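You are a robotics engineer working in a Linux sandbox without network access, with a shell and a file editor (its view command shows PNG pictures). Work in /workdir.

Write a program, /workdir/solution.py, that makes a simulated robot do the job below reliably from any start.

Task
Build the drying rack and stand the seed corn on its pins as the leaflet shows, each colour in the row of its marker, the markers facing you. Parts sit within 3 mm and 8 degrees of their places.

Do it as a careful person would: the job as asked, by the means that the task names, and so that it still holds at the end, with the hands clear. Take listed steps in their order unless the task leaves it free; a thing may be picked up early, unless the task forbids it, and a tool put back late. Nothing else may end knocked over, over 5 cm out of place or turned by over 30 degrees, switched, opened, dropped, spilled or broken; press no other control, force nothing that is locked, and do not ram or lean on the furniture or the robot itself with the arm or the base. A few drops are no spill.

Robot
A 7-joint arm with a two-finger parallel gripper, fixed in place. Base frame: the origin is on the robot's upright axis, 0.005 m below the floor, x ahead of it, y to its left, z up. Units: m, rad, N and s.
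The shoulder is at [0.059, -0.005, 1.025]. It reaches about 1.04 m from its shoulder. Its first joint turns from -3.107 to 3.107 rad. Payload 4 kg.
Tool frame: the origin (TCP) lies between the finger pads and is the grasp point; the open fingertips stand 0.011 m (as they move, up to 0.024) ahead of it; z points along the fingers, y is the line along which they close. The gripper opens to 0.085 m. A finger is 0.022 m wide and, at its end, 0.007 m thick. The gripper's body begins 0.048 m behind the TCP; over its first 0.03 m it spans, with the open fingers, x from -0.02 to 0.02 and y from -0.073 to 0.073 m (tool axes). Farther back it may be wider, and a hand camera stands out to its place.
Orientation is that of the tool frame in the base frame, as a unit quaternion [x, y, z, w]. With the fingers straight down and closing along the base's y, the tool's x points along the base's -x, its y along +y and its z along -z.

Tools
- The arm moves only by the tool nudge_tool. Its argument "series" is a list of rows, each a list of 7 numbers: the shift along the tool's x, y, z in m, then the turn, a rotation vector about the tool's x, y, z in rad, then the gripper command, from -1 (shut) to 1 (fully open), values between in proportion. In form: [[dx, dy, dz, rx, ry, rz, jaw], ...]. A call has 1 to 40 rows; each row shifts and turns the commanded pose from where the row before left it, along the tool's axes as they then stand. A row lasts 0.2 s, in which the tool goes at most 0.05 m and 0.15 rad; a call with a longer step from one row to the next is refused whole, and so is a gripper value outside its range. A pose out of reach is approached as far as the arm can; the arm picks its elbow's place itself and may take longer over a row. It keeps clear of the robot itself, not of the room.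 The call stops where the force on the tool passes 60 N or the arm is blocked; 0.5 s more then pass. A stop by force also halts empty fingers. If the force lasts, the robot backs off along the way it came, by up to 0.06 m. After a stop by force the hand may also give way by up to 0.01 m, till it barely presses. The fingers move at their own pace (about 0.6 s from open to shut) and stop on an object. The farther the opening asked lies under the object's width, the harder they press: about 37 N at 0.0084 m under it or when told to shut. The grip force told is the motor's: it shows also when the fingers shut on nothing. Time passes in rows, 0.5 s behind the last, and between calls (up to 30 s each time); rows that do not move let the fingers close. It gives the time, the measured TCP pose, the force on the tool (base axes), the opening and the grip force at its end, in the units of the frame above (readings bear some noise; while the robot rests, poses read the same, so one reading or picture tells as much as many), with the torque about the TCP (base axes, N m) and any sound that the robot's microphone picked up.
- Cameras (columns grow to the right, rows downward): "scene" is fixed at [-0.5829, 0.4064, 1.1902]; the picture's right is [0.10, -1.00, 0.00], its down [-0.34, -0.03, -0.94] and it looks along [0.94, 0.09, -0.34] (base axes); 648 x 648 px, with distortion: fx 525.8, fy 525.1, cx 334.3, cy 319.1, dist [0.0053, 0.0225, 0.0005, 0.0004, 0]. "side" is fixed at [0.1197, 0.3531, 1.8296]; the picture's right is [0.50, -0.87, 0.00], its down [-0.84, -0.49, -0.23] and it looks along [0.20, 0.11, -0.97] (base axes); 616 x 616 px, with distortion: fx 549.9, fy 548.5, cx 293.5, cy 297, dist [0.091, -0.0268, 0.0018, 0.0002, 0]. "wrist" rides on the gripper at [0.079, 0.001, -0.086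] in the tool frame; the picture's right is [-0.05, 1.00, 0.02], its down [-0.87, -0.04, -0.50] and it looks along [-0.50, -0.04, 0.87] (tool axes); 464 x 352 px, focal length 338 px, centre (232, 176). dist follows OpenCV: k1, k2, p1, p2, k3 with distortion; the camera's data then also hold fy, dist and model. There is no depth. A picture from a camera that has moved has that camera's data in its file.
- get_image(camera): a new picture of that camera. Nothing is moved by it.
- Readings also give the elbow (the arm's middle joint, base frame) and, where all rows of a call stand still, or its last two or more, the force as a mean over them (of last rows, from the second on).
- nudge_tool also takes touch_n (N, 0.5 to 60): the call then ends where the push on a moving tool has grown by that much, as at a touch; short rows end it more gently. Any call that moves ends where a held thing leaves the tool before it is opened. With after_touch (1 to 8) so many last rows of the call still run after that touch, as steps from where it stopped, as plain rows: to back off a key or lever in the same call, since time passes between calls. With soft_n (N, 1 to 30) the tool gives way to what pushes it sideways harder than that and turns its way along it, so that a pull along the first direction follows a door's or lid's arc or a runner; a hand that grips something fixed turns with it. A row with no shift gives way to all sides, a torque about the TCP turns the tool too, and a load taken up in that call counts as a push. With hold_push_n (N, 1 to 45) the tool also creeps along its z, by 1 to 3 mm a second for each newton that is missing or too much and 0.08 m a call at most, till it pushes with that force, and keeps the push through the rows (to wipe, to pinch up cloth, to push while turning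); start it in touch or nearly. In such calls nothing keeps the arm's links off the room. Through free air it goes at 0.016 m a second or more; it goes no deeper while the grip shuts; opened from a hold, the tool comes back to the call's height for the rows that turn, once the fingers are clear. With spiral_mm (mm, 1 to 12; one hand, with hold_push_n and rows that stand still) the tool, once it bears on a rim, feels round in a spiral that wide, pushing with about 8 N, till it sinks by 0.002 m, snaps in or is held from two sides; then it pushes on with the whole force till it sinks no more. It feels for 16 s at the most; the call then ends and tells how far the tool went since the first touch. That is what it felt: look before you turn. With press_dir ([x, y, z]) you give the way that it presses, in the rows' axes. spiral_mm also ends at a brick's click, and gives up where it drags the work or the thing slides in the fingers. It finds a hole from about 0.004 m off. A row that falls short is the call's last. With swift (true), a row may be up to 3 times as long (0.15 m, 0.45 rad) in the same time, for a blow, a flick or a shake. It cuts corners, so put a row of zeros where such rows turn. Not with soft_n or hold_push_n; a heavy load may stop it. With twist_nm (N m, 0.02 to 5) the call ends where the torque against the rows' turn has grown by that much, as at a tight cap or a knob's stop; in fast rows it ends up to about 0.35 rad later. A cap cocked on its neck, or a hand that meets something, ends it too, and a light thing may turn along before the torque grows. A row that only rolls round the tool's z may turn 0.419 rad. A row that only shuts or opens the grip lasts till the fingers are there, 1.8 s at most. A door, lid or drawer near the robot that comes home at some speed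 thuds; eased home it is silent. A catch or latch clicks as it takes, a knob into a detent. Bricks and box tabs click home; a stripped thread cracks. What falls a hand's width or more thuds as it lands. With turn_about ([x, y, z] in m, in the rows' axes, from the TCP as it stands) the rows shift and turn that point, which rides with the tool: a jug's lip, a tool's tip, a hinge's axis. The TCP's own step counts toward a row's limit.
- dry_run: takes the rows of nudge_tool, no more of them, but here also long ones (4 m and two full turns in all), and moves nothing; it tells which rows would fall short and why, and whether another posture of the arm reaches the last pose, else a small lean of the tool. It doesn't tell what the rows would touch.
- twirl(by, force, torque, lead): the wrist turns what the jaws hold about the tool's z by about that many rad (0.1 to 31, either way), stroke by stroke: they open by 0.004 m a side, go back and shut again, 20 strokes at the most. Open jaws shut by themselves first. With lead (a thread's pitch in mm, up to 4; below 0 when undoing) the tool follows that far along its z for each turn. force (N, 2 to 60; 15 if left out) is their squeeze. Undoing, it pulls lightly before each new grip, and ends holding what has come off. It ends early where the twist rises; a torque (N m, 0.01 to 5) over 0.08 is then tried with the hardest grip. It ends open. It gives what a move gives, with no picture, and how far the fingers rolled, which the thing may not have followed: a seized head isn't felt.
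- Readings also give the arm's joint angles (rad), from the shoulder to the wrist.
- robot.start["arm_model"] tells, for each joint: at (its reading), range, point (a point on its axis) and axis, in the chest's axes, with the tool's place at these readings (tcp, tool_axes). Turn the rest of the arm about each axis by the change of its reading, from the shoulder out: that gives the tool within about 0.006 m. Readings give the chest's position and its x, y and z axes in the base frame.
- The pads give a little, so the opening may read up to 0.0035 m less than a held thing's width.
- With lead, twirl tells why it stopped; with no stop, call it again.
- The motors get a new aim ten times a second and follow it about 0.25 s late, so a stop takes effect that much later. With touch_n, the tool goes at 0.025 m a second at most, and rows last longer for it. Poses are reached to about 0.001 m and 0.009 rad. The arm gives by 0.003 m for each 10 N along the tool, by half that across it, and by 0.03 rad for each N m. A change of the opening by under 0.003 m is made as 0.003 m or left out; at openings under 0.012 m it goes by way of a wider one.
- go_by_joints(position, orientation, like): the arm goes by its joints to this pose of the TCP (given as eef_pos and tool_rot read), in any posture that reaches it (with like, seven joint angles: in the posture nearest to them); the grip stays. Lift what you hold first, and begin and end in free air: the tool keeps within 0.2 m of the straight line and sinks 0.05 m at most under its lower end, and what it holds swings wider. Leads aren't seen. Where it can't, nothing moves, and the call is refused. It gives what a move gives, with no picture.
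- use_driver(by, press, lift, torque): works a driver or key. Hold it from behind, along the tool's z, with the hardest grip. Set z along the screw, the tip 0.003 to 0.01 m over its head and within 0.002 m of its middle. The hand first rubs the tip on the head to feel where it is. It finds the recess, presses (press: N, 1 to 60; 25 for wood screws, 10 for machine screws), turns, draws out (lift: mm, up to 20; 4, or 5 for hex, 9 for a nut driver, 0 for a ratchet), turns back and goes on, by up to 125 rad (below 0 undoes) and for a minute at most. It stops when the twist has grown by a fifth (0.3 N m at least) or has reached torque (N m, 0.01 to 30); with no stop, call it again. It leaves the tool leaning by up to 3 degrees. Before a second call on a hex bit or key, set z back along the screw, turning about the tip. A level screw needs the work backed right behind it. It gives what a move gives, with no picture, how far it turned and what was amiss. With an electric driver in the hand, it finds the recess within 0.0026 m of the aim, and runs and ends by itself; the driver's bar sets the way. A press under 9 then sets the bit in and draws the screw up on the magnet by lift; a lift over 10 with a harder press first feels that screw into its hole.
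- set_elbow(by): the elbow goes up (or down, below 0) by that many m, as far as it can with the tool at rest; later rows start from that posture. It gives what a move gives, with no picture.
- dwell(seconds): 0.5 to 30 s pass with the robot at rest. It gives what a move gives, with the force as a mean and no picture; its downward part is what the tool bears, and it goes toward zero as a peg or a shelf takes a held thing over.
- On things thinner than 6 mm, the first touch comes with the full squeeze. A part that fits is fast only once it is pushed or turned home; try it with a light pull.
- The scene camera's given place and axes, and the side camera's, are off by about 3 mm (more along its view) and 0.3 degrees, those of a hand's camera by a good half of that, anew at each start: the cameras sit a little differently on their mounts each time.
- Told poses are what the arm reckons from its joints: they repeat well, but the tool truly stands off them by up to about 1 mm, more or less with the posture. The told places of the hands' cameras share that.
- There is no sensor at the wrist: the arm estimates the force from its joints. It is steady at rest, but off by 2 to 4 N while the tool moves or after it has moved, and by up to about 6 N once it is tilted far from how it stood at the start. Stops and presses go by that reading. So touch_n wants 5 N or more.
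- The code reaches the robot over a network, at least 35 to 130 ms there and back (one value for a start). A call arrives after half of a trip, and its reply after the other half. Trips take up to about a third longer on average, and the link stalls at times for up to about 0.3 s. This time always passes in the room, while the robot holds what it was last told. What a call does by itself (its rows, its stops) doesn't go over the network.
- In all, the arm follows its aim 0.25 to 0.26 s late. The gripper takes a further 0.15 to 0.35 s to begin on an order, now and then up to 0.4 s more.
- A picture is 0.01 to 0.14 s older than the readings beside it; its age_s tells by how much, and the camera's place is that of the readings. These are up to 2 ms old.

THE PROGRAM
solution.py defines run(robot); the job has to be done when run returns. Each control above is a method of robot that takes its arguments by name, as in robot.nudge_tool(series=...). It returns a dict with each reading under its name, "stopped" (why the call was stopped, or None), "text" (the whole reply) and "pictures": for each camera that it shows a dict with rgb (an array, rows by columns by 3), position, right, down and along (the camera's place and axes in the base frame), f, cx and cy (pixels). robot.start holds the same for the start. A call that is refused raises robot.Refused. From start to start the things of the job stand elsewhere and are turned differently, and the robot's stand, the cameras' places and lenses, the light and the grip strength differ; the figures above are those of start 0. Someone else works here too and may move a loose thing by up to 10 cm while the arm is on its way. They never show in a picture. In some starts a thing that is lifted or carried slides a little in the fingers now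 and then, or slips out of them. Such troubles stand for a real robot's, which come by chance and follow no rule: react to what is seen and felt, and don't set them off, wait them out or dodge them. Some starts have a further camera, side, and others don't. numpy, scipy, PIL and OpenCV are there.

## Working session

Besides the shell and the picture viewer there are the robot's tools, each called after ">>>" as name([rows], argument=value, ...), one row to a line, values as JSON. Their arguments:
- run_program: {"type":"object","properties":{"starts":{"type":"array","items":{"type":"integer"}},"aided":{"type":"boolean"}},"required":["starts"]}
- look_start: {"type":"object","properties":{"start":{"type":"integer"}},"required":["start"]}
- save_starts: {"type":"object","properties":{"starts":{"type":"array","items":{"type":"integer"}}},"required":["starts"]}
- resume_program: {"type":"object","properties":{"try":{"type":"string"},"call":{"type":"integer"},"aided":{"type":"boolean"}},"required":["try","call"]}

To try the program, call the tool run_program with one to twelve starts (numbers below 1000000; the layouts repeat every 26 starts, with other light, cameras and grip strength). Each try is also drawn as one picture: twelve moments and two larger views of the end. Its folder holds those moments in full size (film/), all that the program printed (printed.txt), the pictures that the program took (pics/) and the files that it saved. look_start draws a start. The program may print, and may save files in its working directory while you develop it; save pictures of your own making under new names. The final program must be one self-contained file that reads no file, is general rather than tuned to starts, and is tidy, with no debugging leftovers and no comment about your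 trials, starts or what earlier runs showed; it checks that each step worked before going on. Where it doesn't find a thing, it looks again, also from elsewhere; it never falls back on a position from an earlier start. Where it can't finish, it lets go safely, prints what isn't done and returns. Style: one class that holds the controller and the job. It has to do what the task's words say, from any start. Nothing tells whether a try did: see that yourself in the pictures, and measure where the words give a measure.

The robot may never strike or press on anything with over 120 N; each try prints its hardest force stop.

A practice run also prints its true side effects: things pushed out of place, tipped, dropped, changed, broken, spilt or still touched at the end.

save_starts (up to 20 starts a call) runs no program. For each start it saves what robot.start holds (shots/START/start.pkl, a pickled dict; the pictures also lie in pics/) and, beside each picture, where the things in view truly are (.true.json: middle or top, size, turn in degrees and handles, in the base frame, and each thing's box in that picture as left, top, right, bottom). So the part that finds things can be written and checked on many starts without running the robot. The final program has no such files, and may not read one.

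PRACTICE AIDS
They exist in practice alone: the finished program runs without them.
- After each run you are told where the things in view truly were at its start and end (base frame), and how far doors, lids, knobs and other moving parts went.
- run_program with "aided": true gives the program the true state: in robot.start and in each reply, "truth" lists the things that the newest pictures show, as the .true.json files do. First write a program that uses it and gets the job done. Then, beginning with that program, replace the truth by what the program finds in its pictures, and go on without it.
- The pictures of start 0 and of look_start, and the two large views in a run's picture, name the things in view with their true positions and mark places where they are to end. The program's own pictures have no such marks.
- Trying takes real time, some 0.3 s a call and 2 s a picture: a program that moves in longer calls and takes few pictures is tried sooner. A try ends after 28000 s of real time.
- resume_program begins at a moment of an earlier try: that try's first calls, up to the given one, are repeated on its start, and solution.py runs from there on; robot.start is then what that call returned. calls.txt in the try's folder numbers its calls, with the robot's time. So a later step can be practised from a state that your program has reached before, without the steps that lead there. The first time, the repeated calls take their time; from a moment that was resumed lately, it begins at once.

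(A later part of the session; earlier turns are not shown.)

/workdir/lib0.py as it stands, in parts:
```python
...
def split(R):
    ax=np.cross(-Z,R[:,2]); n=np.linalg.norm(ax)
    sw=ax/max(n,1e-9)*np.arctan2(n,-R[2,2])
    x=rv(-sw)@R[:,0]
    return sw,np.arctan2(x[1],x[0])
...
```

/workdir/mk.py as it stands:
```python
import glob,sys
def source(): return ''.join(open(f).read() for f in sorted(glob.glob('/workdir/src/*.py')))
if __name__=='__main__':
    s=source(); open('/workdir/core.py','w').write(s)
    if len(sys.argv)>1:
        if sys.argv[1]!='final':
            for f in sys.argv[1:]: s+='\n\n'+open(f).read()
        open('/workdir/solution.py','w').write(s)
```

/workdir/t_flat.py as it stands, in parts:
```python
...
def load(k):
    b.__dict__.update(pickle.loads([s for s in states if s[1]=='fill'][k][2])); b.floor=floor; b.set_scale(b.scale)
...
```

>>> run_program(starts=[1020,1021,1022,1023,1024,1025,1026,1027,1028,1029,1030,1031])

```text
start 1020: the program ran to its end; ended at 1162 s after 738 calls; force stops 0; side effects: none; picture: runs/022_start1020/film.png
truly, at the start (base frame, m): drying rack base middle [0.408, 0.399, 0.752], turned 45.0 degrees; stepped side middle [0.217, 0.652, 0.792], turned 131.0 degrees; stepped side middle [0.243, 0.622, 0.792], turned 131.0 degrees; pin rail middle [0.275, 0.6, 0.769], turned -137.0 degrees; red name marker middle [0.688, 0.031, 0.774], turned 83.0 degrees; red corn ear middle [0.831, 0.142, 0.787], turned -122.0 degrees; red corn ear middle [0.635, 0.24, 0.795], turned 80.0 degrees; red corn ear middle [0.523, 0.076, 0.787], turned 94.0 degrees; pin rail middle [0.296, 0.56, 0.769], turned -139.0 degrees; yellow name marker middle [0.711, 0.116, 0.774], turned -74.0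 degrees; yellow corn ear middle [0.63, 0.389, 0.787], turned -16.0 degrees; yellow corn ear middle [0.7, 0.192, 0.795], turned -49.0 degrees; yellow corn ear middle [0.85, 0.227, 0.787], turned -70.0 degrees; pin rail middle [0.325, 0.536, 0.769], turned -141.0 degrees; blue name marker middle [0.551, 0.137, 0.774], turned 171.0 degrees; blue corn ear middle [0.772, 0.266, 0.787], turned 119.0 degrees
truly, at the end (base frame, m): drying rack base middle [0.439, 0.37, 0.752], turned 140.0 degrees; stepped side middle [0.343, 0.45, 0.792], turned -40.0 degrees; stepped side middle [0.535, 0.289, 0.792], turned -40.0 degrees; pin rail middle [0.405, 0.329, 0.793], turned 140.0 degrees; red name marker middle [0.337, 0.386, 0.815], turned -40.0 degrees; red corn ear middle [0.474, 0.271, 0.836], turned -47.0 degrees; red corn ear middle [0.428, 0.309, 0.836], turned -159.0 degrees; red corn ear middle [0.382, 0.347, 0.836], turned 155.0 degrees; pin rail middle [0.439, 0.37, 0.816], turned 140.0 degrees; yellow name marker middle [0.371, 0.427, 0.838], turned 140.0 degrees; yellow corn ear middle [0.461, 0.351, 0.858], turned -90.0 degrees; yellow corn ear middle [0.416, 0.388, 0.858], turned 88.0 degrees; yellow corn ear middle [0.507, 0.312, 0.858], turned 5.0 degrees; pin rail middle [0.474, 0.411, 0.838], turned 140.0 degrees; blue name marker middle [0.406, 0.469, 0.86], turned 140.0 degrees; blue corn ear middle [0.542, 0.354, 0.88], turned -166.0 degrees
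The rack is built and filled.

start 1021: the program ran to its end; ended at 1191 s after 723 calls; force stops 0; side effects: none; picture: runs/022_start1021/film.png
truly, at the start (base frame, m): drying rack base middle [0.469, 0.342, 0.749], turned 29.0 degrees; stepped side middle [0.327, 0.652, 0.792], turned 107.0 degrees; stepped side middle [0.339, 0.611, 0.792], turned 107.0 degrees; pin rail middle [0.353, 0.569, 0.768], turned -163.0 degrees; blue name marker middle [0.528, 0.052, 0.774], turned -122.0 degrees; blue corn ear middle [0.737, 0.062, 0.795], turned -86.0 degrees; blue corn ear middle [0.815, 0.04, 0.795], turned 80.0 degrees; blue corn ear middle [0.585, 0.105, 0.795], turned 150.0 degrees; pin rail middle [0.37, 0.536, 0.768], turned -162.0 degrees; yellow name marker middle [0.646, 0.063, 0.774], turned 103.0 degrees; yellow corn ear middle [0.667, 0.229, 0.788], turned -6.0 degrees; yellow corn ear middle [0.7, -0.064, 0.788], turned 30.0 degrees; yellow corn ear middle [0.618, -0.003, 0.795], turned -17.0 degrees; pin rail middle [0.386, 0.491, 0.768], turned -160.0 degrees; red name marker middle [0.668, -0.126, 0.749], turned -156.0 degrees; red corn ear middle [0.506, 0.009, 0.788], turned 150.0 degrees
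truly, at the end (base frame, m): drying rack base middle [0.453, 0.279, 0.749], turned -54.0 degrees; stepped side middle [0.374, 0.386, 0.792], turned -54.0 degrees; stepped side middle [0.533, 0.171, 0.792], turned -54.0 degrees; pin rail middle [0.453, 0.278, 0.818], turned 126.0 degrees; blue name marker middle [0.351, 0.32, 0.817], turned 126.0 degrees; blue corn ear middle [0.426, 0.219, 0.839], turned -57.0 degrees; blue corn ear middle [0.463, 0.168, 0.839], turned 135.0 degrees; blue corn ear middle [0.388, 0.27, 0.839], turned -157.0 degrees; pin rail middle [0.499, 0.313, 0.841], turned 126.0 degrees; yellow name marker middle [0.397, 0.354, 0.841], turned -54.0 degrees; yellow corn ear middle [0.472, 0.253, 0.863], turned 126.0 degrees; yellow corn ear middle [0.434, 0.304, 0.863], turned 85.0 degrees; yellow corn ear middle [0.51, 0.201, 0.863], turned 115.0 degrees; pin rail middle [0.407, 0.245, 0.794], turned 126.0 degrees; red name marker middle [0.443, 0.389, 0.865], turned 127.0 degrees; red corn ear middle [0.518, 0.288, 0.886], turned 144.0 degrees
Trying again: the rail slipped out of the fingers.
The rack is built and filled.

start 1022: the program ran to its end; ended at 1143 s after 647 calls; force stops 0; side effects: none; picture: runs/022_start1022/film.png
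truly, at the start (base frame, m): drying rack base middle [0.328, 0.465, 0.742], turned -41.0 degrees; stepped side middle [0.052, 0.724, 0.785], turned 139.0 degrees; stepped side middle [0.084, 0.696, 0.785], turned 139.0 degrees; pin rail middle [0.126, 0.665, 0.761], turned 51.0 degrees; red name marker middle [0.426, 0.102, 0.758], turned 117.0 degrees; red corn ear middle [0.641, 0.06, 0.748], turned -115.0 degrees; red corn ear middle [0.465, 0.318, 0.78], turned -56.0 degrees; red corn ear middle [0.661, 0.231, 0.788], turned 88.0 degrees; pin rail middle [0.15, 0.638, 0.761], turned 49.0 degrees; yellow name marker middle [0.484, 0.106, 0.766], turned 39.0 degrees; yellow corn ear middle [0.578, 0.389, 0.78], turned -120.0 degrees; yellow corn ear middle [0.587, 0.18, 0.788], turned -94.0 degrees; yellow corn ear middle [0.584, 0.022, 0.748], turned 44.0 degrees; pin rail middle [0.176, 0.607, 0.761], turned -128.0 degrees; blue name marker middle [0.415, 0.186, 0.766], turned -10.0 degrees; blue corn ear middle [0.627, 0.358, 0.78], turned -134.0 degrees
truly, at the end (base frame, m): drying rack base middle [0.327, 0.464, 0.742], turned -41.0 degrees; stepped side middle [0.225, 0.553, 0.785], turned -41.0 degrees; stepped side middle [0.429, 0.376, 0.785], turned -41.0 degrees; pin rail middle [0.327, 0.465, 0.811], turned 139.0 degrees; red name marker middle [0.217, 0.483, 0.81], turned -41.0 degrees; red corn ear middle [0.362, 0.357, 0.832], turned -56.0 degrees; red corn ear middle [0.265, 0.441, 0.832], turned -7.0 degrees; red corn ear middle [0.313, 0.4, 0.832], turned -149.0 degrees; pin rail middle [0.365, 0.508, 0.835], turned -41.0 degrees; yellow name marker middle [0.254, 0.527, 0.834], turned -41.0 degrees; yellow corn ear middle [0.302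, 0.485, 0.856], turned -71.0 degrees; yellow corn ear middle [0.351, 0.444, 0.856], turned -60.0 degrees; yellow corn ear middle [0.399, 0.402, 0.856], turned -161.0 degrees; pin rail middle [0.289, 0.42, 0.787], turned 139.0 degrees; blue name marker middle [0.291, 0.572, 0.858], turned -41.0 degrees; blue corn ear middle [0.389, 0.488, 0.88], turned 65.0 degrees
The rack is built and filled.

start 1023: the program ran to its end; ended at 1660 s after 1034 calls; force stops 0; side effects: none; picture: runs/022_start1023/film.png
truly, at the start (base frame, m): drying rack base middle [0.304, 0.453, 0.749], turned 59.0 degrees; stepped side middle [-0.044, 0.686, 0.792], turned 138.0 degrees; stepped side middle [-0.012, 0.658, 0.792], turned 138.0 degrees; pin rail middle [0.022, 0.641, 0.768], turned -138.0 degrees; red name marker middle [0.642, 0.141, 0.749], turned 75.0 degrees; red corn ear middle [0.653, 0.306, 0.795], turned 122.0 degrees; red corn ear middle [0.505, 0.356, 0.795], turned 37.0 degrees; red corn ear middle [0.419, 0.18, 0.787], turned -146.0 degrees; pin rail middle [0.052, 0.6, 0.768], turned -132.0 degrees; yellow name marker middle [0.474, 0.155, 0.765], turned -151.0 degrees; yellow corn ear middle [0.557, 0.485, 0.787], turned -155.0 degrees; yellow corn ear middle [0.53, 0.211, 0.795], turned 32.0 degrees; yellow corn ear middle [0.549, 0.12, 0.787], turned 75.0 degrees; pin rail middle [0.089, 0.576, 0.768], turned -128.0 degrees; blue name marker middle [0.431, 0.24, 0.773], turned 67.0 degrees; blue corn ear middle [0.572, 0.363, 0.795], turned -82.0 degrees
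truly, at the end (base frame, m): drying rack base middle [0.29, 0.439, 0.749], turned 152.0 degrees; stepped side middle [0.173, 0.503, 0.792], turned -28.0 degrees; stepped side middle [0.407, 0.376, 0.792], turned -28.0 degrees; pin rail middle [0.263, 0.389, 0.794], turned 152.0 degrees; red name marker middle [0.18, 0.435, 0.817], turned -28.0 degrees; red corn ear middle [0.291, 0.374, 0.838], turned -164.0 degrees; red corn ear middle [0.235, 0.405, 0.838], turned 97.0 degrees; red corn ear middle [0.346, 0.344, 0.838], turned -146.0 degrees; pin rail middle [0.289, 0.439, 0.817], turned 152.0 degrees; yellow name marker middle [0.206, 0.484, 0.84], turned 152.0 degrees; yellow corn ear middle [0.372, 0.394, 0.862], turned -52.0 degrees; yellow corn ear middle [0.317, 0.424, 0.862], turned -123.0 degrees; yellow corn ear middle [0.262, 0.454, 0.862], turned 136.0 degrees; pin rail middle [0.317, 0.49, 0.841], turned 152.0 degrees; blue name marker middle [0.233, 0.535, 0.864], turned -28.0 degrees; blue corn ear middle [0.289, 0.505, 0.886], turned -81.0 degrees
Trying again: the rail slipped out of the fingers.
Trying again: the blue ear slipped out of the fingers.
Trying again: the yellow ear did not go home.
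The rack is built and filled.

start 1024: the program ran to its end; ended at 972 s after 591 calls; force stops 0; side effects: none; picture: runs/022_start1024/film.png
truly, at the start (base frame, m): drying rack base middle [0.347, 0.513, 0.745], turned -30.0 degrees; stepped side middle [0.055, 0.759, 0.785], turned 135.0 degrees; stepped side middle [0.084, 0.73, 0.785], turned 135.0 degrees; pin rail middle [0.111, 0.688, 0.762], turned 32.0 degrees; red name marker middle [0.477, 0.102, 0.76], turned -170.0 degrees; red corn ear middle [0.727, 0.31, 0.781], turned 55.0 degrees; red corn ear middle [0.507, 0.364, 0.788], turned 31.0 degrees; red corn ear middle [0.503, 0.254, 0.788], turned 78.0 degrees; pin rail middle [0.036, 0.791, 0.755], turned 46.0 degrees; yellow name marker middle [0.446, 0.208, 0.768], turned 126.0 degrees; yellow corn ear middle [0.576, 0.457, 0.781], turned -16.0 degrees; yellow corn ear middle [0.411, 0.159, 0.781], turned 99.0 degrees; yellow corn ear middle [0.613, 0.242, 0.788], turned 31.0 degrees; pin rail middle [0.168, 0.638, 0.762], turned -134.0 degrees; blue name marker middle [0.366, 0.224, 0.76], turned 78.0 degrees; blue corn ear middle [0.677, 0.358, 0.781], turned 7.0 degrees
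truly, at the end (base frame, m): drying rack base middle [0.348, 0.514, 0.744], turned -30.0 degrees; stepped side middle [0.236, 0.577, 0.785], turned -30.0 degrees; stepped side middle [0.458, 0.451, 0.785], turned -30.0 degrees; pin rail middle [0.348, 0.514, 0.81], turned 150.0 degrees; red name marker middle [0.24, 0.511, 0.809], turned 150.0 degrees; red corn ear middle [0.399, 0.422, 0.83], turned 114.0 degrees; red corn ear middle [0.294, 0.481, 0.83], turned 91.0 degrees; red corn ear middle [0.346, 0.451, 0.83], turned 168.0 degrees; pin rail middle [0.374, 0.562, 0.832], turned 150.0 degrees; yellow name marker middle [0.269, 0.558, 0.832], turned -30.0 degrees; yellow corn ear middle [0.373, 0.498, 0.853], turned -1.0 degrees; yellow corn ear middle [0.426, 0.468, 0.853], turned 83.0 degrees; yellow corn ear middle [0.321, 0.528, 0.853], turned 91.0 degrees; pin rail middle [0.32, 0.466, 0.787], turned 150.0 degrees; blue name marker middle [0.296, 0.607, 0.855], turned -30.0 degrees; blue corn ear middle [0.453, 0.518, 0.875], turned -12.0 degrees
The rack is built and filled.

start 1025: the program ran to its end; ended at 1139 s after 681 calls; force stops 0; side effects: none; picture: runs/022_start1025/film.png
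truly, at the start (base frame, m): drying rack base middle [0.35, 0.531, 0.751], turned -40.0 degrees; stepped side middle [0.011, 0.725, 0.794], turned 147.0 degrees; stepped side middle [0.047, 0.702, 0.794], turned 147.0 degrees; pin rail middle [0.09, 0.675, 0.77], turned 56.0 degrees; blue name marker middle [0.446, 0.31, 0.775], turned 8.0 degrees; blue corn ear middle [0.682, 0.497, 0.789], turned -102.0 degrees; blue corn ear middle [0.722, 0.348, 0.789], turned -13.0 degrees; blue corn ear middle [0.52, 0.367, 0.797], turned 17.0 degrees; pin rail middle [0.126, 0.653, 0.77], turned -122.0 degrees; yellow name marker middle [0.594, 0.406, 0.775], turned 86.0 degrees; yellow corn ear middle [0.664, 0.605, 0.789], turned 40.0 degrees; yellow corn ear middle [0.608, 0.353, 0.797], turned -135.0 degrees; yellow corn ear middle [0.654, 0.316, 0.797], turned -28.0 degrees; pin rail middle [0.157, 0.632, 0.77], turned -123.0 degrees; red name marker middle [0.649, 0.226, 0.767], turned -161.0 degrees; red corn ear middle [0.734, 0.401, 0.797], turned 112.0 degrees
truly, at the end (base frame, m): drying rack base middle [0.348, 0.529, 0.751], turned -41.0 degrees; stepped side middle [0.246, 0.617, 0.794], turned -41.0 degrees; stepped side middle [0.45, 0.442, 0.794], turned -41.0 degrees; pin rail middle [0.31, 0.486, 0.796], turned -41.0 degrees; blue name marker middle [0.237, 0.547, 0.819], turned -43.0 degrees; blue corn ear middle [0.382, 0.423, 0.841], turned -39.0 degrees; blue corn ear middle [0.334, 0.465, 0.841], turned 20.0 degrees; blue corn ear middle [0.286, 0.506, 0.841], turned 64.0 degrees; pin rail middle [0.348, 0.529, 0.82], turned 139.0 degrees; yellow name marker middle [0.275, 0.592, 0.843], turned 139.0 degrees; yellow corn ear middle [0.42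, 0.467, 0.865], turned 90.0 degrees; yellow corn ear middle [0.324, 0.55, 0.865], turned -86.0 degrees; yellow corn ear middle [0.372, 0.508, 0.865], turned 80.0 degrees; pin rail middle [0.385, 0.573, 0.844], turned 139.0 degrees; red name marker middle [0.313, 0.635, 0.867], turned -41.0 degrees; red corn ear middle [0.458, 0.511, 0.889], turned 23.0 degrees
Trying again: the side slipped out of the fingers.
Trying again: the yellow ear slipped out of the fingers.
The rack is built and filled.

start 1026: the program ran to its end; ended at 1211 s after 751 calls; force stops 0; side effects: none; picture: runs/022_start1026/film.png
truly, at the start (base frame, m): drying rack base middle [0.389, 0.358, 0.74], turned -158.0 degrees; stepped side middle [0.186, 0.737, 0.781], turned 124.0 degrees; stepped side middle [0.21, 0.703, 0.781], turned 124.0 degrees; pin rail middle [0.233, 0.678, 0.758], turned -143.0 degrees; red name marker middle [0.573, 0.137, 0.763], turned 18.0 degrees; red corn ear middle [0.653, 0.088, 0.784], turned 99.0 degrees; red corn ear middle [0.542, 0.206, 0.784], turned 159.0 degrees; red corn ear middle [0.49, 0.099, 0.784], turned 80.0 degrees; pin rail middle [0.261, 0.638, 0.758], turned -141.0 degrees; yellow name marker middle [0.446, 0.084, 0.763], turned 78.0 degrees; yellow corn ear middle [0.579, 0.245, 0.784], turned 87.0 degrees; yellow corn ear middle [0.614, 0.068, 0.784], turned 90.0 degrees; yellow corn ear middle [0.508, 0.057, 0.784], turned -54.0 degrees; pin rail middle [0.317, 0.574, 0.756], turned -166.0 degrees; blue name marker middle [0.36, 0.152, 0.756], turned 140.0 degrees; blue corn ear middle [0.748, 0.248, 0.777], turned 165.0 degrees
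truly, at the end (base frame, m): drying rack base middle [0.38, 0.376, 0.74], turned 139.0 degrees; stepped side middle [0.281, 0.46, 0.781], turned -40.0 degrees; stepped side middle [0.478, 0.292, 0.781], turned -40.0 degrees; pin rail middle [0.379, 0.376, 0.806], turned 139.0 degrees; red name marker middle [0.274, 0.393, 0.805], turned -40.0 degrees; red corn ear middle [0.367, 0.313, 0.827], turned 80.0 degrees; red corn ear middle [0.414, 0.273, 0.827], turned -35.0 degrees; red corn ear middle [0.32, 0.354, 0.827], turned 142.0 degrees; pin rail middle [0.343, 0.334, 0.783], turned 140.0 degrees; yellow name marker middle [0.31, 0.435, 0.828], turned 139.0 degrees; yellow corn ear middle [0.449, 0.316, 0.85], turned 134.0 degrees; yellow corn ear middle [0.402, 0.355, 0.85], turned 137.0 degrees; yellow corn ear middle [0.356, 0.396, 0.85], turned 6.0 degrees; pin rail middle [0.416, 0.418, 0.829], turned 139.0 degrees; blue name marker middle [0.347, 0.477, 0.851], turned 139.0 degrees; blue corn ear middle [0.487, 0.358, 0.873], turned -27.0 degrees
Trying again: the blue ear slipped out of the fingers.
The rack is built and filled.

start 1027: the program ran to its end; ended at 1040 s after 635 calls; force stops 0; side effects: none; picture: runs/022_start1027/film.png
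truly, at the start (base frame, m): drying rack base middle [0.353, 0.396, 0.757], turned -28.0 degrees; stepped side middle [0.045, 0.62, 0.797], turned 154.0 degrees; stepped side middle [0.081, 0.603, 0.797], turned 154.0 degrees; pin rail middle [0.113, 0.584, 0.775], turned -116.0 degrees; red name marker middle [0.582, 0.166, 0.78], turned 50.0 degrees; red corn ear middle [0.69, 0.201, 0.8], turned -36.0 degrees; red corn ear middle [0.48, 0.205, 0.8], turned -155.0 degrees; red corn ear middle [0.505, 0.114, 0.793], turned -136.0 degrees; pin rail middle [0.151, 0.562, 0.775], turned -117.0 degrees; yellow name marker middle [0.564, 0.066, 0.772], turned 17.0 degrees; yellow corn ear middle [0.587, 0.373, 0.793], turned 160.0 degrees; yellow corn ear middle [0.76, 0.31, 0.793], turned -112.0 degrees; yellow corn ear middle [0.705, 0.104, 0.763], turned 35.0 degrees; pin rail middle [0.194, 0.557, 0.775], turned -119.0 degrees; blue name marker middle [0.426, 0.183, 0.772], turned 69.0 degrees; blue corn ear middle [0.677, 0.268, 0.8], turned 126.0 degrees
truly, at the end (base frame, m): drying rack base middle [0.353, 0.395, 0.757], turned -28.0 degrees; stepped side middle [0.464, 0.335, 0.797], turned -28.0 degrees; stepped side middle [0.241, 0.456, 0.797], turned -28.0 degrees; pin rail middle [0.327, 0.347, 0.799], turned 152.0 degrees; red name marker middle [0.248, 0.389, 0.821], turned -29.0 degrees; red corn ear middle [0.407, 0.305, 0.842], turned -13.0 degrees; red corn ear middle [0.354, 0.333, 0.842], turned -42.0 degrees; red corn ear middle [0.301, 0.361, 0.842], turned -69.0 degrees; pin rail middle [0.378, 0.443, 0.844], turned 152.0 degrees; yellow name marker middle [0.273, 0.437, 0.844], turned -28.0 degrees; yellow corn ear middle [0.326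, 0.409, 0.864], turned -133.0 degrees; yellow corn ear middle [0.378, 0.381, 0.864], turned -59.0 degrees; yellow corn ear middle [0.432, 0.352, 0.864], turned -148.0 degrees; pin rail middle [0.353, 0.395, 0.821], turned 152.0 degrees; blue name marker middle [0.299, 0.486, 0.866], turned -28.0 degrees; blue corn ear middle [0.457, 0.4, 0.887], turned 179.0 degrees
The rack is built and filled.

start 1028: the program ran to its end; ended at 1052 s after 631 calls; force stops 0; side effects: none; picture: runs/022_start1028/film.png
truly, at the start (base frame, m): drying rack base middle [0.321, 0.451, 0.75], turned -42.0 degrees; stepped side middle [-0.001, 0.659, 0.791], turned 153.0 degrees; stepped side middle [0.036, 0.641, 0.791], turned 153.0 degrees; pin rail middle [0.074, 0.616, 0.768], turned -116.0 degrees; red name marker middle [0.577, 0.177, 0.773], turned -133.0 degrees; red corn ear middle [0.66, 0.331, 0.794], turned -105.0 degrees; red corn ear middle [0.495, 0.362, 0.794], turned 175.0 degrees; red corn ear middle [0.536, 0.263, 0.794], turned 146.0 degrees; pin rail middle [0.111, 0.602, 0.768], turned -117.0 degrees; yellow name marker middle [0.535, 0.201, 0.773], turned 95.0 degrees; yellow corn ear middle [0.484, 0.547, 0.787], turned -159.0 degrees; yellow corn ear middle [0.573, 0.315, 0.794], turned -11.0 degrees; yellow corn ear middle [0.528, 0.109, 0.787], turned -27.0 degrees; pin rail middle [0.151, 0.577, 0.768], turned -115.0 degrees; blue name marker middle [0.42, 0.23, 0.773], turned -107.0 degrees; blue corn ear middle [0.626, 0.444, 0.787], turned 82.0 degrees
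truly, at the end (base frame, m): drying rack base middle [0.322, 0.451, 0.75], turned -42.0 degrees; stepped side middle [0.227, 0.538, 0.791], turned -42.0 degrees; stepped side middle [0.418, 0.364, 0.791], turned -42.0 degrees; pin rail middle [0.36, 0.492, 0.839], turned 138.0 degrees; red name marker middle [0.217, 0.472, 0.815], turned 138.0 degrees; red corn ear middle [0.353, 0.348, 0.836], turned 4.0 degrees; red corn ear middle [0.307, 0.39, 0.836], turned 74.0 degrees; red corn ear middle [0.261, 0.431, 0.836], turned -166.0 degrees; pin rail middle [0.322, 0.451, 0.816], turned 137.0 degrees; yellow name marker middle [0.255, 0.513, 0.838], turned -43.0 degrees; yellow corn ear middle [0.389, 0.389, 0.859], turned -127.0 degrees; yellow corn ear middle [0.3, 0.472, 0.859], turned -6.0 degrees; yellow corn ear middle [0.345, 0.43, 0.859], turned -40.0 degrees; pin rail middle [0.285, 0.41, 0.793], turned 138.0 degrees; blue name marker middle [0.293, 0.554, 0.861], turned 138.0 degrees; blue corn ear middle [0.428, 0.43, 0.882], turned 176.0 degrees
The rack is built and filled.

start 1029: the program ran to its end; ended at 1151 s after 719 calls; force stops 0; side effects: none; picture: runs/022_start1029/film.png
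truly, at the start (base frame, m): drying rack base middle [0.216, 0.486, 0.74], turned -127.0 degrees; stepped side middle [-0.098, 0.693, 0.782], turned 148.0 degrees; stepped side middle [-0.063, 0.671, 0.782], turned 148.0 degrees; pin rail middle [-0.028, 0.66, 0.759], turned -120.0 degrees; yellow name marker middle [0.424, 0.267, 0.764], turned 117.0 degrees; yellow corn ear middle [0.592, 0.542, 0.777], turned -158.0 degrees; yellow corn ear middle [0.501, 0.127, 0.777], turned -147.0 degrees; yellow corn ear middle [0.617, 0.278, 0.777], turned -178.0 degrees; pin rail middle [0.009, 0.626, 0.759], turned -122.0 degrees; blue name marker middle [0.333, 0.245, 0.756], turned -23.0 degrees; blue corn ear middle [0.547, 0.413, 0.785], turned -129.0 degrees; blue corn ear middle [0.574, 0.204, 0.777], turned 24.0 degrees; blue corn ear middle [0.432, 0.323, 0.785], turned -85.0 degrees; pin rail middle [0.04, 0.596, 0.759], turned -124.0 degrees; red name marker middle [0.401, 0.207, 0.756], turned -72.0 degrees; red corn ear middle [0.44, 0.171, 0.777], turned 152.0 degrees
truly, at the end (base frame, m): drying rack base middle [0.218, 0.479, 0.74], turned 164.0 degrees; stepped side middle [0.093, 0.514, 0.782], turned -15.0 degrees; stepped side middle [0.344, 0.445, 0.782], turned -15.0 degrees; pin rail middle [0.204, 0.425, 0.784], turned 164.0 degrees; yellow name marker middle [0.115, 0.45, 0.806], turned -15.0 degrees; yellow corn ear middle [0.294, 0.4, 0.827], turned 8.0 degrees; yellow corn ear middle [0.174, 0.433, 0.827], turned -9.0 degrees; yellow corn ear middle [0.234, 0.417, 0.827], turned -104.0 degrees; pin rail middle [0.218, 0.48, 0.807], turned 164.0 degrees; blue name marker middle [0.129, 0.505, 0.829], turned 163.0 degrees; blue corn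 ear middle [0.188, 0.489, 0.851], turned -64.0 degrees; blue corn ear middle [0.248, 0.472, 0.851], turned 26.0 degrees; blue corn ear middle [0.308, 0.454, 0.851], turned -82.0 degrees; pin rail middle [0.233, 0.533, 0.83], turned 164.0 degrees; red name marker middle [0.145, 0.558, 0.853], turned 165.0 degrees; red corn ear middle [0.322, 0.508, 0.874], turned 152.0 degrees
Trying again: the red ear did not go home.
Trying again: the yellow ear did not go home.
The rack is built and filled.

start 1030: the program ran to its end; ended at 1153 s after 692 calls; force stops 0; side effects: none; picture: runs/022_start1030/film.png
truly, at the start (base frame, m): drying rack base middle [0.277, 0.505, 0.753], turned -138.0 degrees; stepped side middle [-0.038, 0.761, 0.793], turned 136.0 degrees; stepped side middle [-0.009, 0.733, 0.793], turned 136.0 degrees; pin rail middle [0.011, 0.7, 0.771], turned -131.0 degrees; blue name marker middle [0.361, 0.282, 0.768], turned 154.0 degrees; blue corn ear middle [0.589, 0.508, 0.789], turned -154.0 degrees; blue corn ear middle [0.445, 0.362, 0.797], turned 142.0 degrees; blue corn ear middle [0.364, 0.375, 0.789], turned -132.0 degrees; pin rail middle [0.051, 0.675, 0.771], turned -134.0 degrees; yellow name marker middle [0.427, 0.297, 0.776], turned 101.0 degrees; yellow corn ear middle [0.505, 0.548, 0.789], turned 0.0 degrees; yellow corn ear middle [0.408, 0.241, 0.789], turned -138.0 degrees; yellow corn ear middle [0.528, 0.301, 0.797], turned 71.0 degrees; pin rail middle [0.091, 0.651, 0.771], turned -137.0 degrees; red name marker middle [0.465, 0.174, 0.753], turned 150.0 degrees; red corn ear middle [0.62, 0.363, 0.797], turned 120.0 degrees
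truly, at the end (base frame, m): drying rack base middle [0.287, 0.542, 0.753], turned 157.0 degrees; stepped side middle [0.17, 0.591, 0.793], turned -23.0 degrees; stepped side middle [0.404, 0.492, 0.793], turned -23.0 degrees; pin rail middle [0.308, 0.591, 0.84], turned 157.0 degrees; blue name marker middle [0.183, 0.526, 0.817], turned -23.0 degrees; blue corn ear middle [0.35, 0.455, 0.838], turned -80.0 degrees; blue corn ear middle [0.238, 0.502, 0.838], turned -157.0 degrees; blue corn ear middle [0.295, 0.478, 0.838], turned -41.0 degrees; pin rail middle [0.267, 0.49, 0.795], turned 157.0 degrees; yellow name marker middle [0.205, 0.576, 0.84], turned -23.0 degrees; yellow corn ear middle [0.371, 0.506, 0.861], turned 74.0 degrees; yellow corn ear middle [0.259, 0.552, 0.861], turned -77.0 degrees; yellow corn ear middle [0.315, 0.529, 0.861], turned 132.0 degrees; pin rail middle [0.288, 0.541, 0.818], turned 157.0 degrees; red name marker middle [0.225, 0.626, 0.863], turned 157.0 degrees; red corn ear middle [0.391, 0.556, 0.883], turned 150.0 degrees
The rack is built and filled.

start 1031: the program ran to its end; ended at 1073 s after 696 calls; force stops 0; side effects: none; picture: runs/022_start1031/film.png
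truly, at the start (base frame, m): drying rack base middle [0.274, 0.485, 0.756], turned -123.0 degrees; stepped side middle [-0.092, 0.674, 0.796], turned 158.0 degrees; stepped side middle [-0.055, 0.659, 0.796], turned 158.0 degrees; pin rail middle [-0.017, 0.643, 0.774], turned -112.0 degrees; blue name marker middle [0.396, 0.271, 0.779], turned -49.0 degrees; blue corn ear middle [0.588, 0.49, 0.792], turned 125.0 degrees; blue corn ear middle [0.464, 0.333, 0.799], turned 151.0 degrees; blue corn ear middle [0.408, 0.347, 0.799], turned -89.0 degrees; pin rail middle [0.021, 0.635, 0.774], turned -112.0 degrees; yellow name marker middle [0.547, 0.161, 0.772], turned 161.0 degrees; yellow corn ear middle [0.513, 0.435, 0.799], turned 35.0 degrees; yellow corn ear middle [0.42, 0.19, 0.792], turned -45.0 degrees; yellow corn ear middle [0.527, 0.306, 0.799], turned 59.0 degrees; pin rail middle [0.057, 0.613, 0.774], turned -112.0 degrees; red name marker middle [0.447, 0.239, 0.779], turned -100.0 degrees; red corn ear middle [0.66, 0.434, 0.792], turned 170.0 degrees
truly, at the end (base frame, m): drying rack base middle [0.272, 0.488, 0.756], turned -22.0 degrees; stepped side middle [0.388, 0.441, 0.796], turned -22.0 degrees; stepped side middle [0.157, 0.536, 0.796], turned -22.0 degrees; pin rail middle [0.272, 0.488, 0.82], turned 158.0 degrees; blue name marker middle [0.17, 0.473, 0.82], turned 158.0 degrees; blue corn ear middle [0.335, 0.405, 0.84], turned -158.0 degrees; blue corn ear middle [0.28, 0.428, 0.84], turned 139.0 degrees; blue corn ear middle [0.225, 0.451, 0.84], turned -33.0 degrees; pin rail middle [0.292, 0.538, 0.842], turned 158.0 degrees; yellow name marker middle [0.19, 0.522, 0.842], turned 158.0 degrees; yellow corn ear middle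 [0.245, 0.499, 0.862], turned 96.0 degrees; yellow corn ear middle [0.354, 0.455, 0.862], turned -44.0 degrees; yellow corn ear middle [0.3, 0.476, 0.862], turned -151.0 degrees; pin rail middle [0.252, 0.439, 0.798], turned 158.0 degrees; red name marker middle [0.21, 0.572, 0.864], turned 158.0 degrees; red corn ear middle [0.374, 0.505, 0.884], turned 128.0 degrees
Trying again: the yellow marker slipped out of the fingers.
The rack is built and filled.
```

```bash
cd /workdir && cp solution.py solution_022.py && rm -rf src_022 && cp -r src src_022 && cat > ends.py <<'E'
import sys,glob,os,cv2,json,numpy as np
tiles=[]
for r in sorted(glob.glob('runs/%s_*'%sys.argv[1])):
    fs=sorted(glob.glob(r+'/pics/*_wrist.png'),key=lambda f:int(os.path.basename(f).split('_')[0]))
    cand=[f for f in fs[:45] if json.load(open(f[:-3]+'json'))['along'][2]>-.85]
    leaf=cv2.imread(cand[2] if len(cand)>2 else cand[-1]); end=cv2.imread(fs[-2])
    t=np.hstack([cv2.resize(leaf[90:300,100:380],(280,210)),cv2.resize(end[40:300,20:367],(280,210))])
    cv2.putText(t,r.split('start')[1],(285,16),0,.55,(0,0,0),3); cv2.putText(t,r.split('start')[1],(285,16),0,.55,(255,255,255),1); tiles.append(t)
while len(tiles)%3: tiles.append(tiles[0]*0)
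cv2.imwrite('v/a.png',np.vstack([np.hstack(tiles[i:i+3]) for i in range(0,len(tiles),3)]))
E
python3 ends.py 022
```

```text
Traceback (most recent call last):
  File "/workdir/ends.py", line 6, in <module>
    leaf=cv2.imread(cand[2] if len(cand)>2 else cand[-1]); end=cv2.imread(fs[-2])
                                                ~~~~^^^^
IndexError: list index out of range
```

View /workdir/v/a.png

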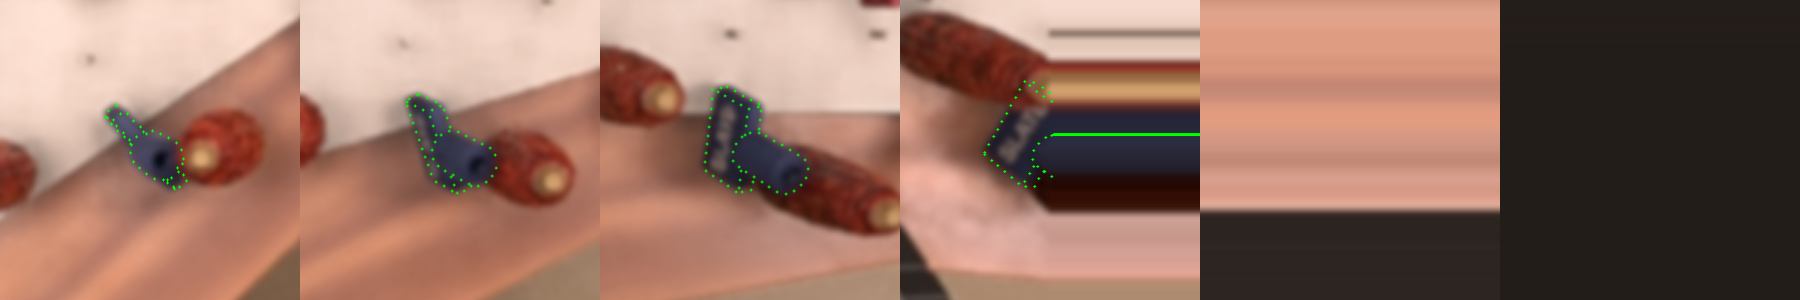

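```bash
cd /workdir && ls runs/022_start1020 runs/022_start1020/pics | head -20; for r in runs/022_*; do ls $r/pics/*_wrist.png | wc -l; done | xargs; f=$(ls runs/022_start1020/pics/*_wrist.json | sed -n 25p); cat $f | tr -d ' \n' | cut -c1-400
```

```text
runs/022_start1020:
calls.txt
film
film.png
pics
printed.txt
solution.py

runs/022_start1020/pics:
000_scene.json
000_scene.png
000_side.json
000_side.png
000_wrist.json
000_wrist.png
001_wrist.json
001_wrist.png
004_wrist.json
004_wrist.png
006_wrist.json
198 187 163 278 151 174 203 164 166 184 181 190
{"position":[0.4306,0.5466,1.2546],"right":[0.7547,-0.6561,-0.0023],"down":[-0.5927,-0.6804,-0.431],"along":[0.2813,0.3267,-0.9023],"f":363.0,"cx":232.0,"cy":176.0,"age_s":0.041}
```

```bash
cd /workdir && python3 - <<'E'
s=open('ends.py').read()
s=s.replace("""    cand=[f for f in fs[:45] if json.load(open(f[:-3]+'json'))['along'][2]>-.85]
    leaf=cv2.imread(cand[2] if len(cand)>2 else cand[-1]); end""","""    leaf=cv2.imread(fs[24]); end""").replace("leaf[90:300,100:380]","leaf[30:270,144:464]")
open('ends.py','w').write(s)
E
python3 ends.py 022 && echo done
```

```text
done
```

View /workdir/v/a.png

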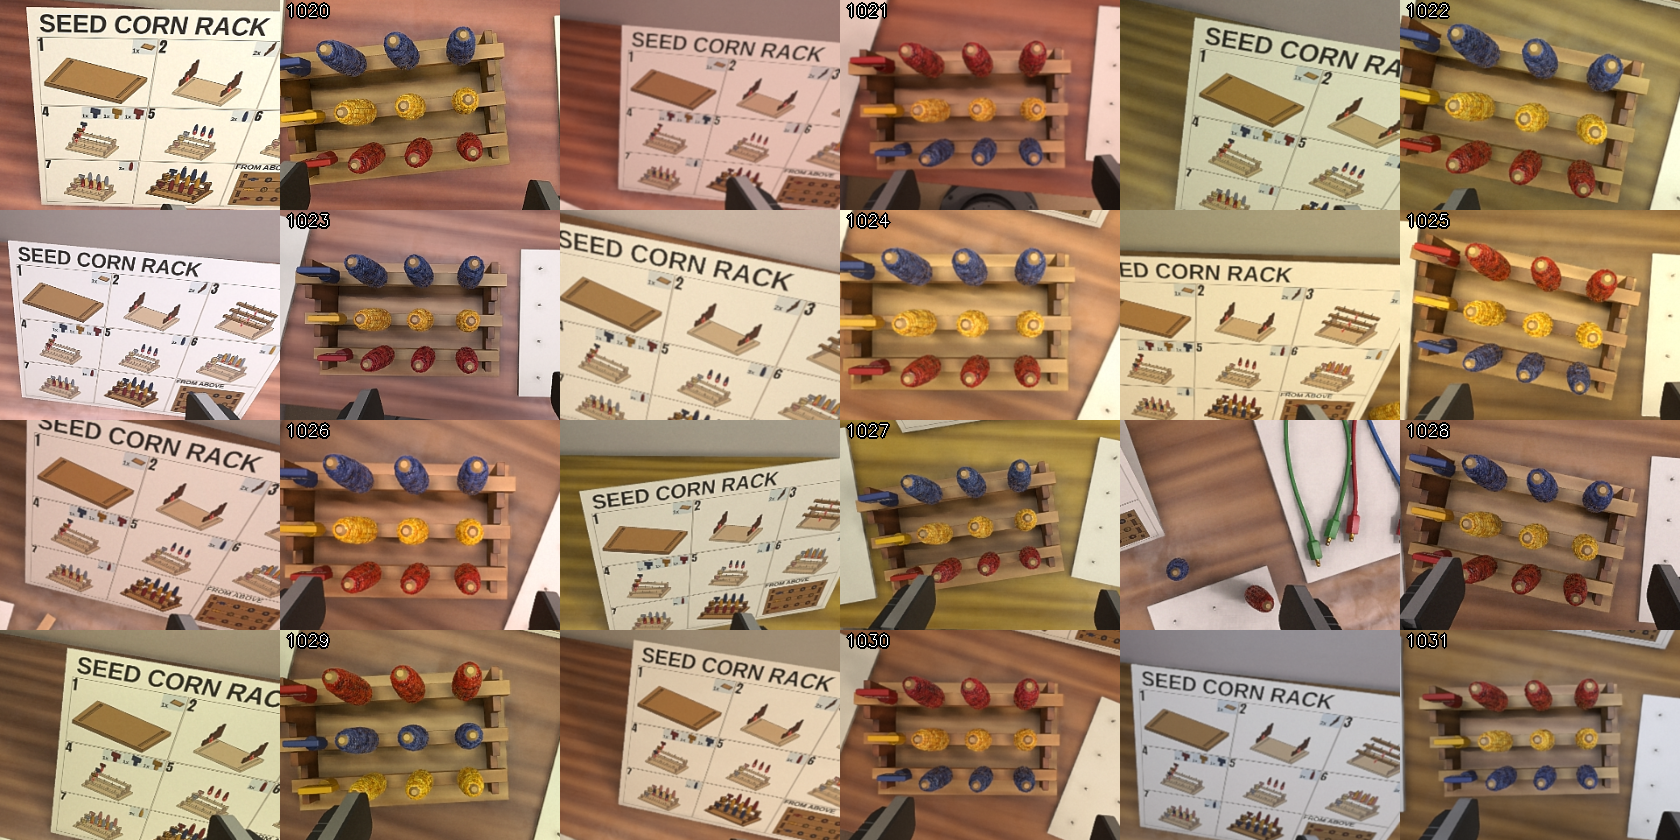

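```bash
cd /workdir && python3 mk.py dev.py
```

```text
(no output)
```

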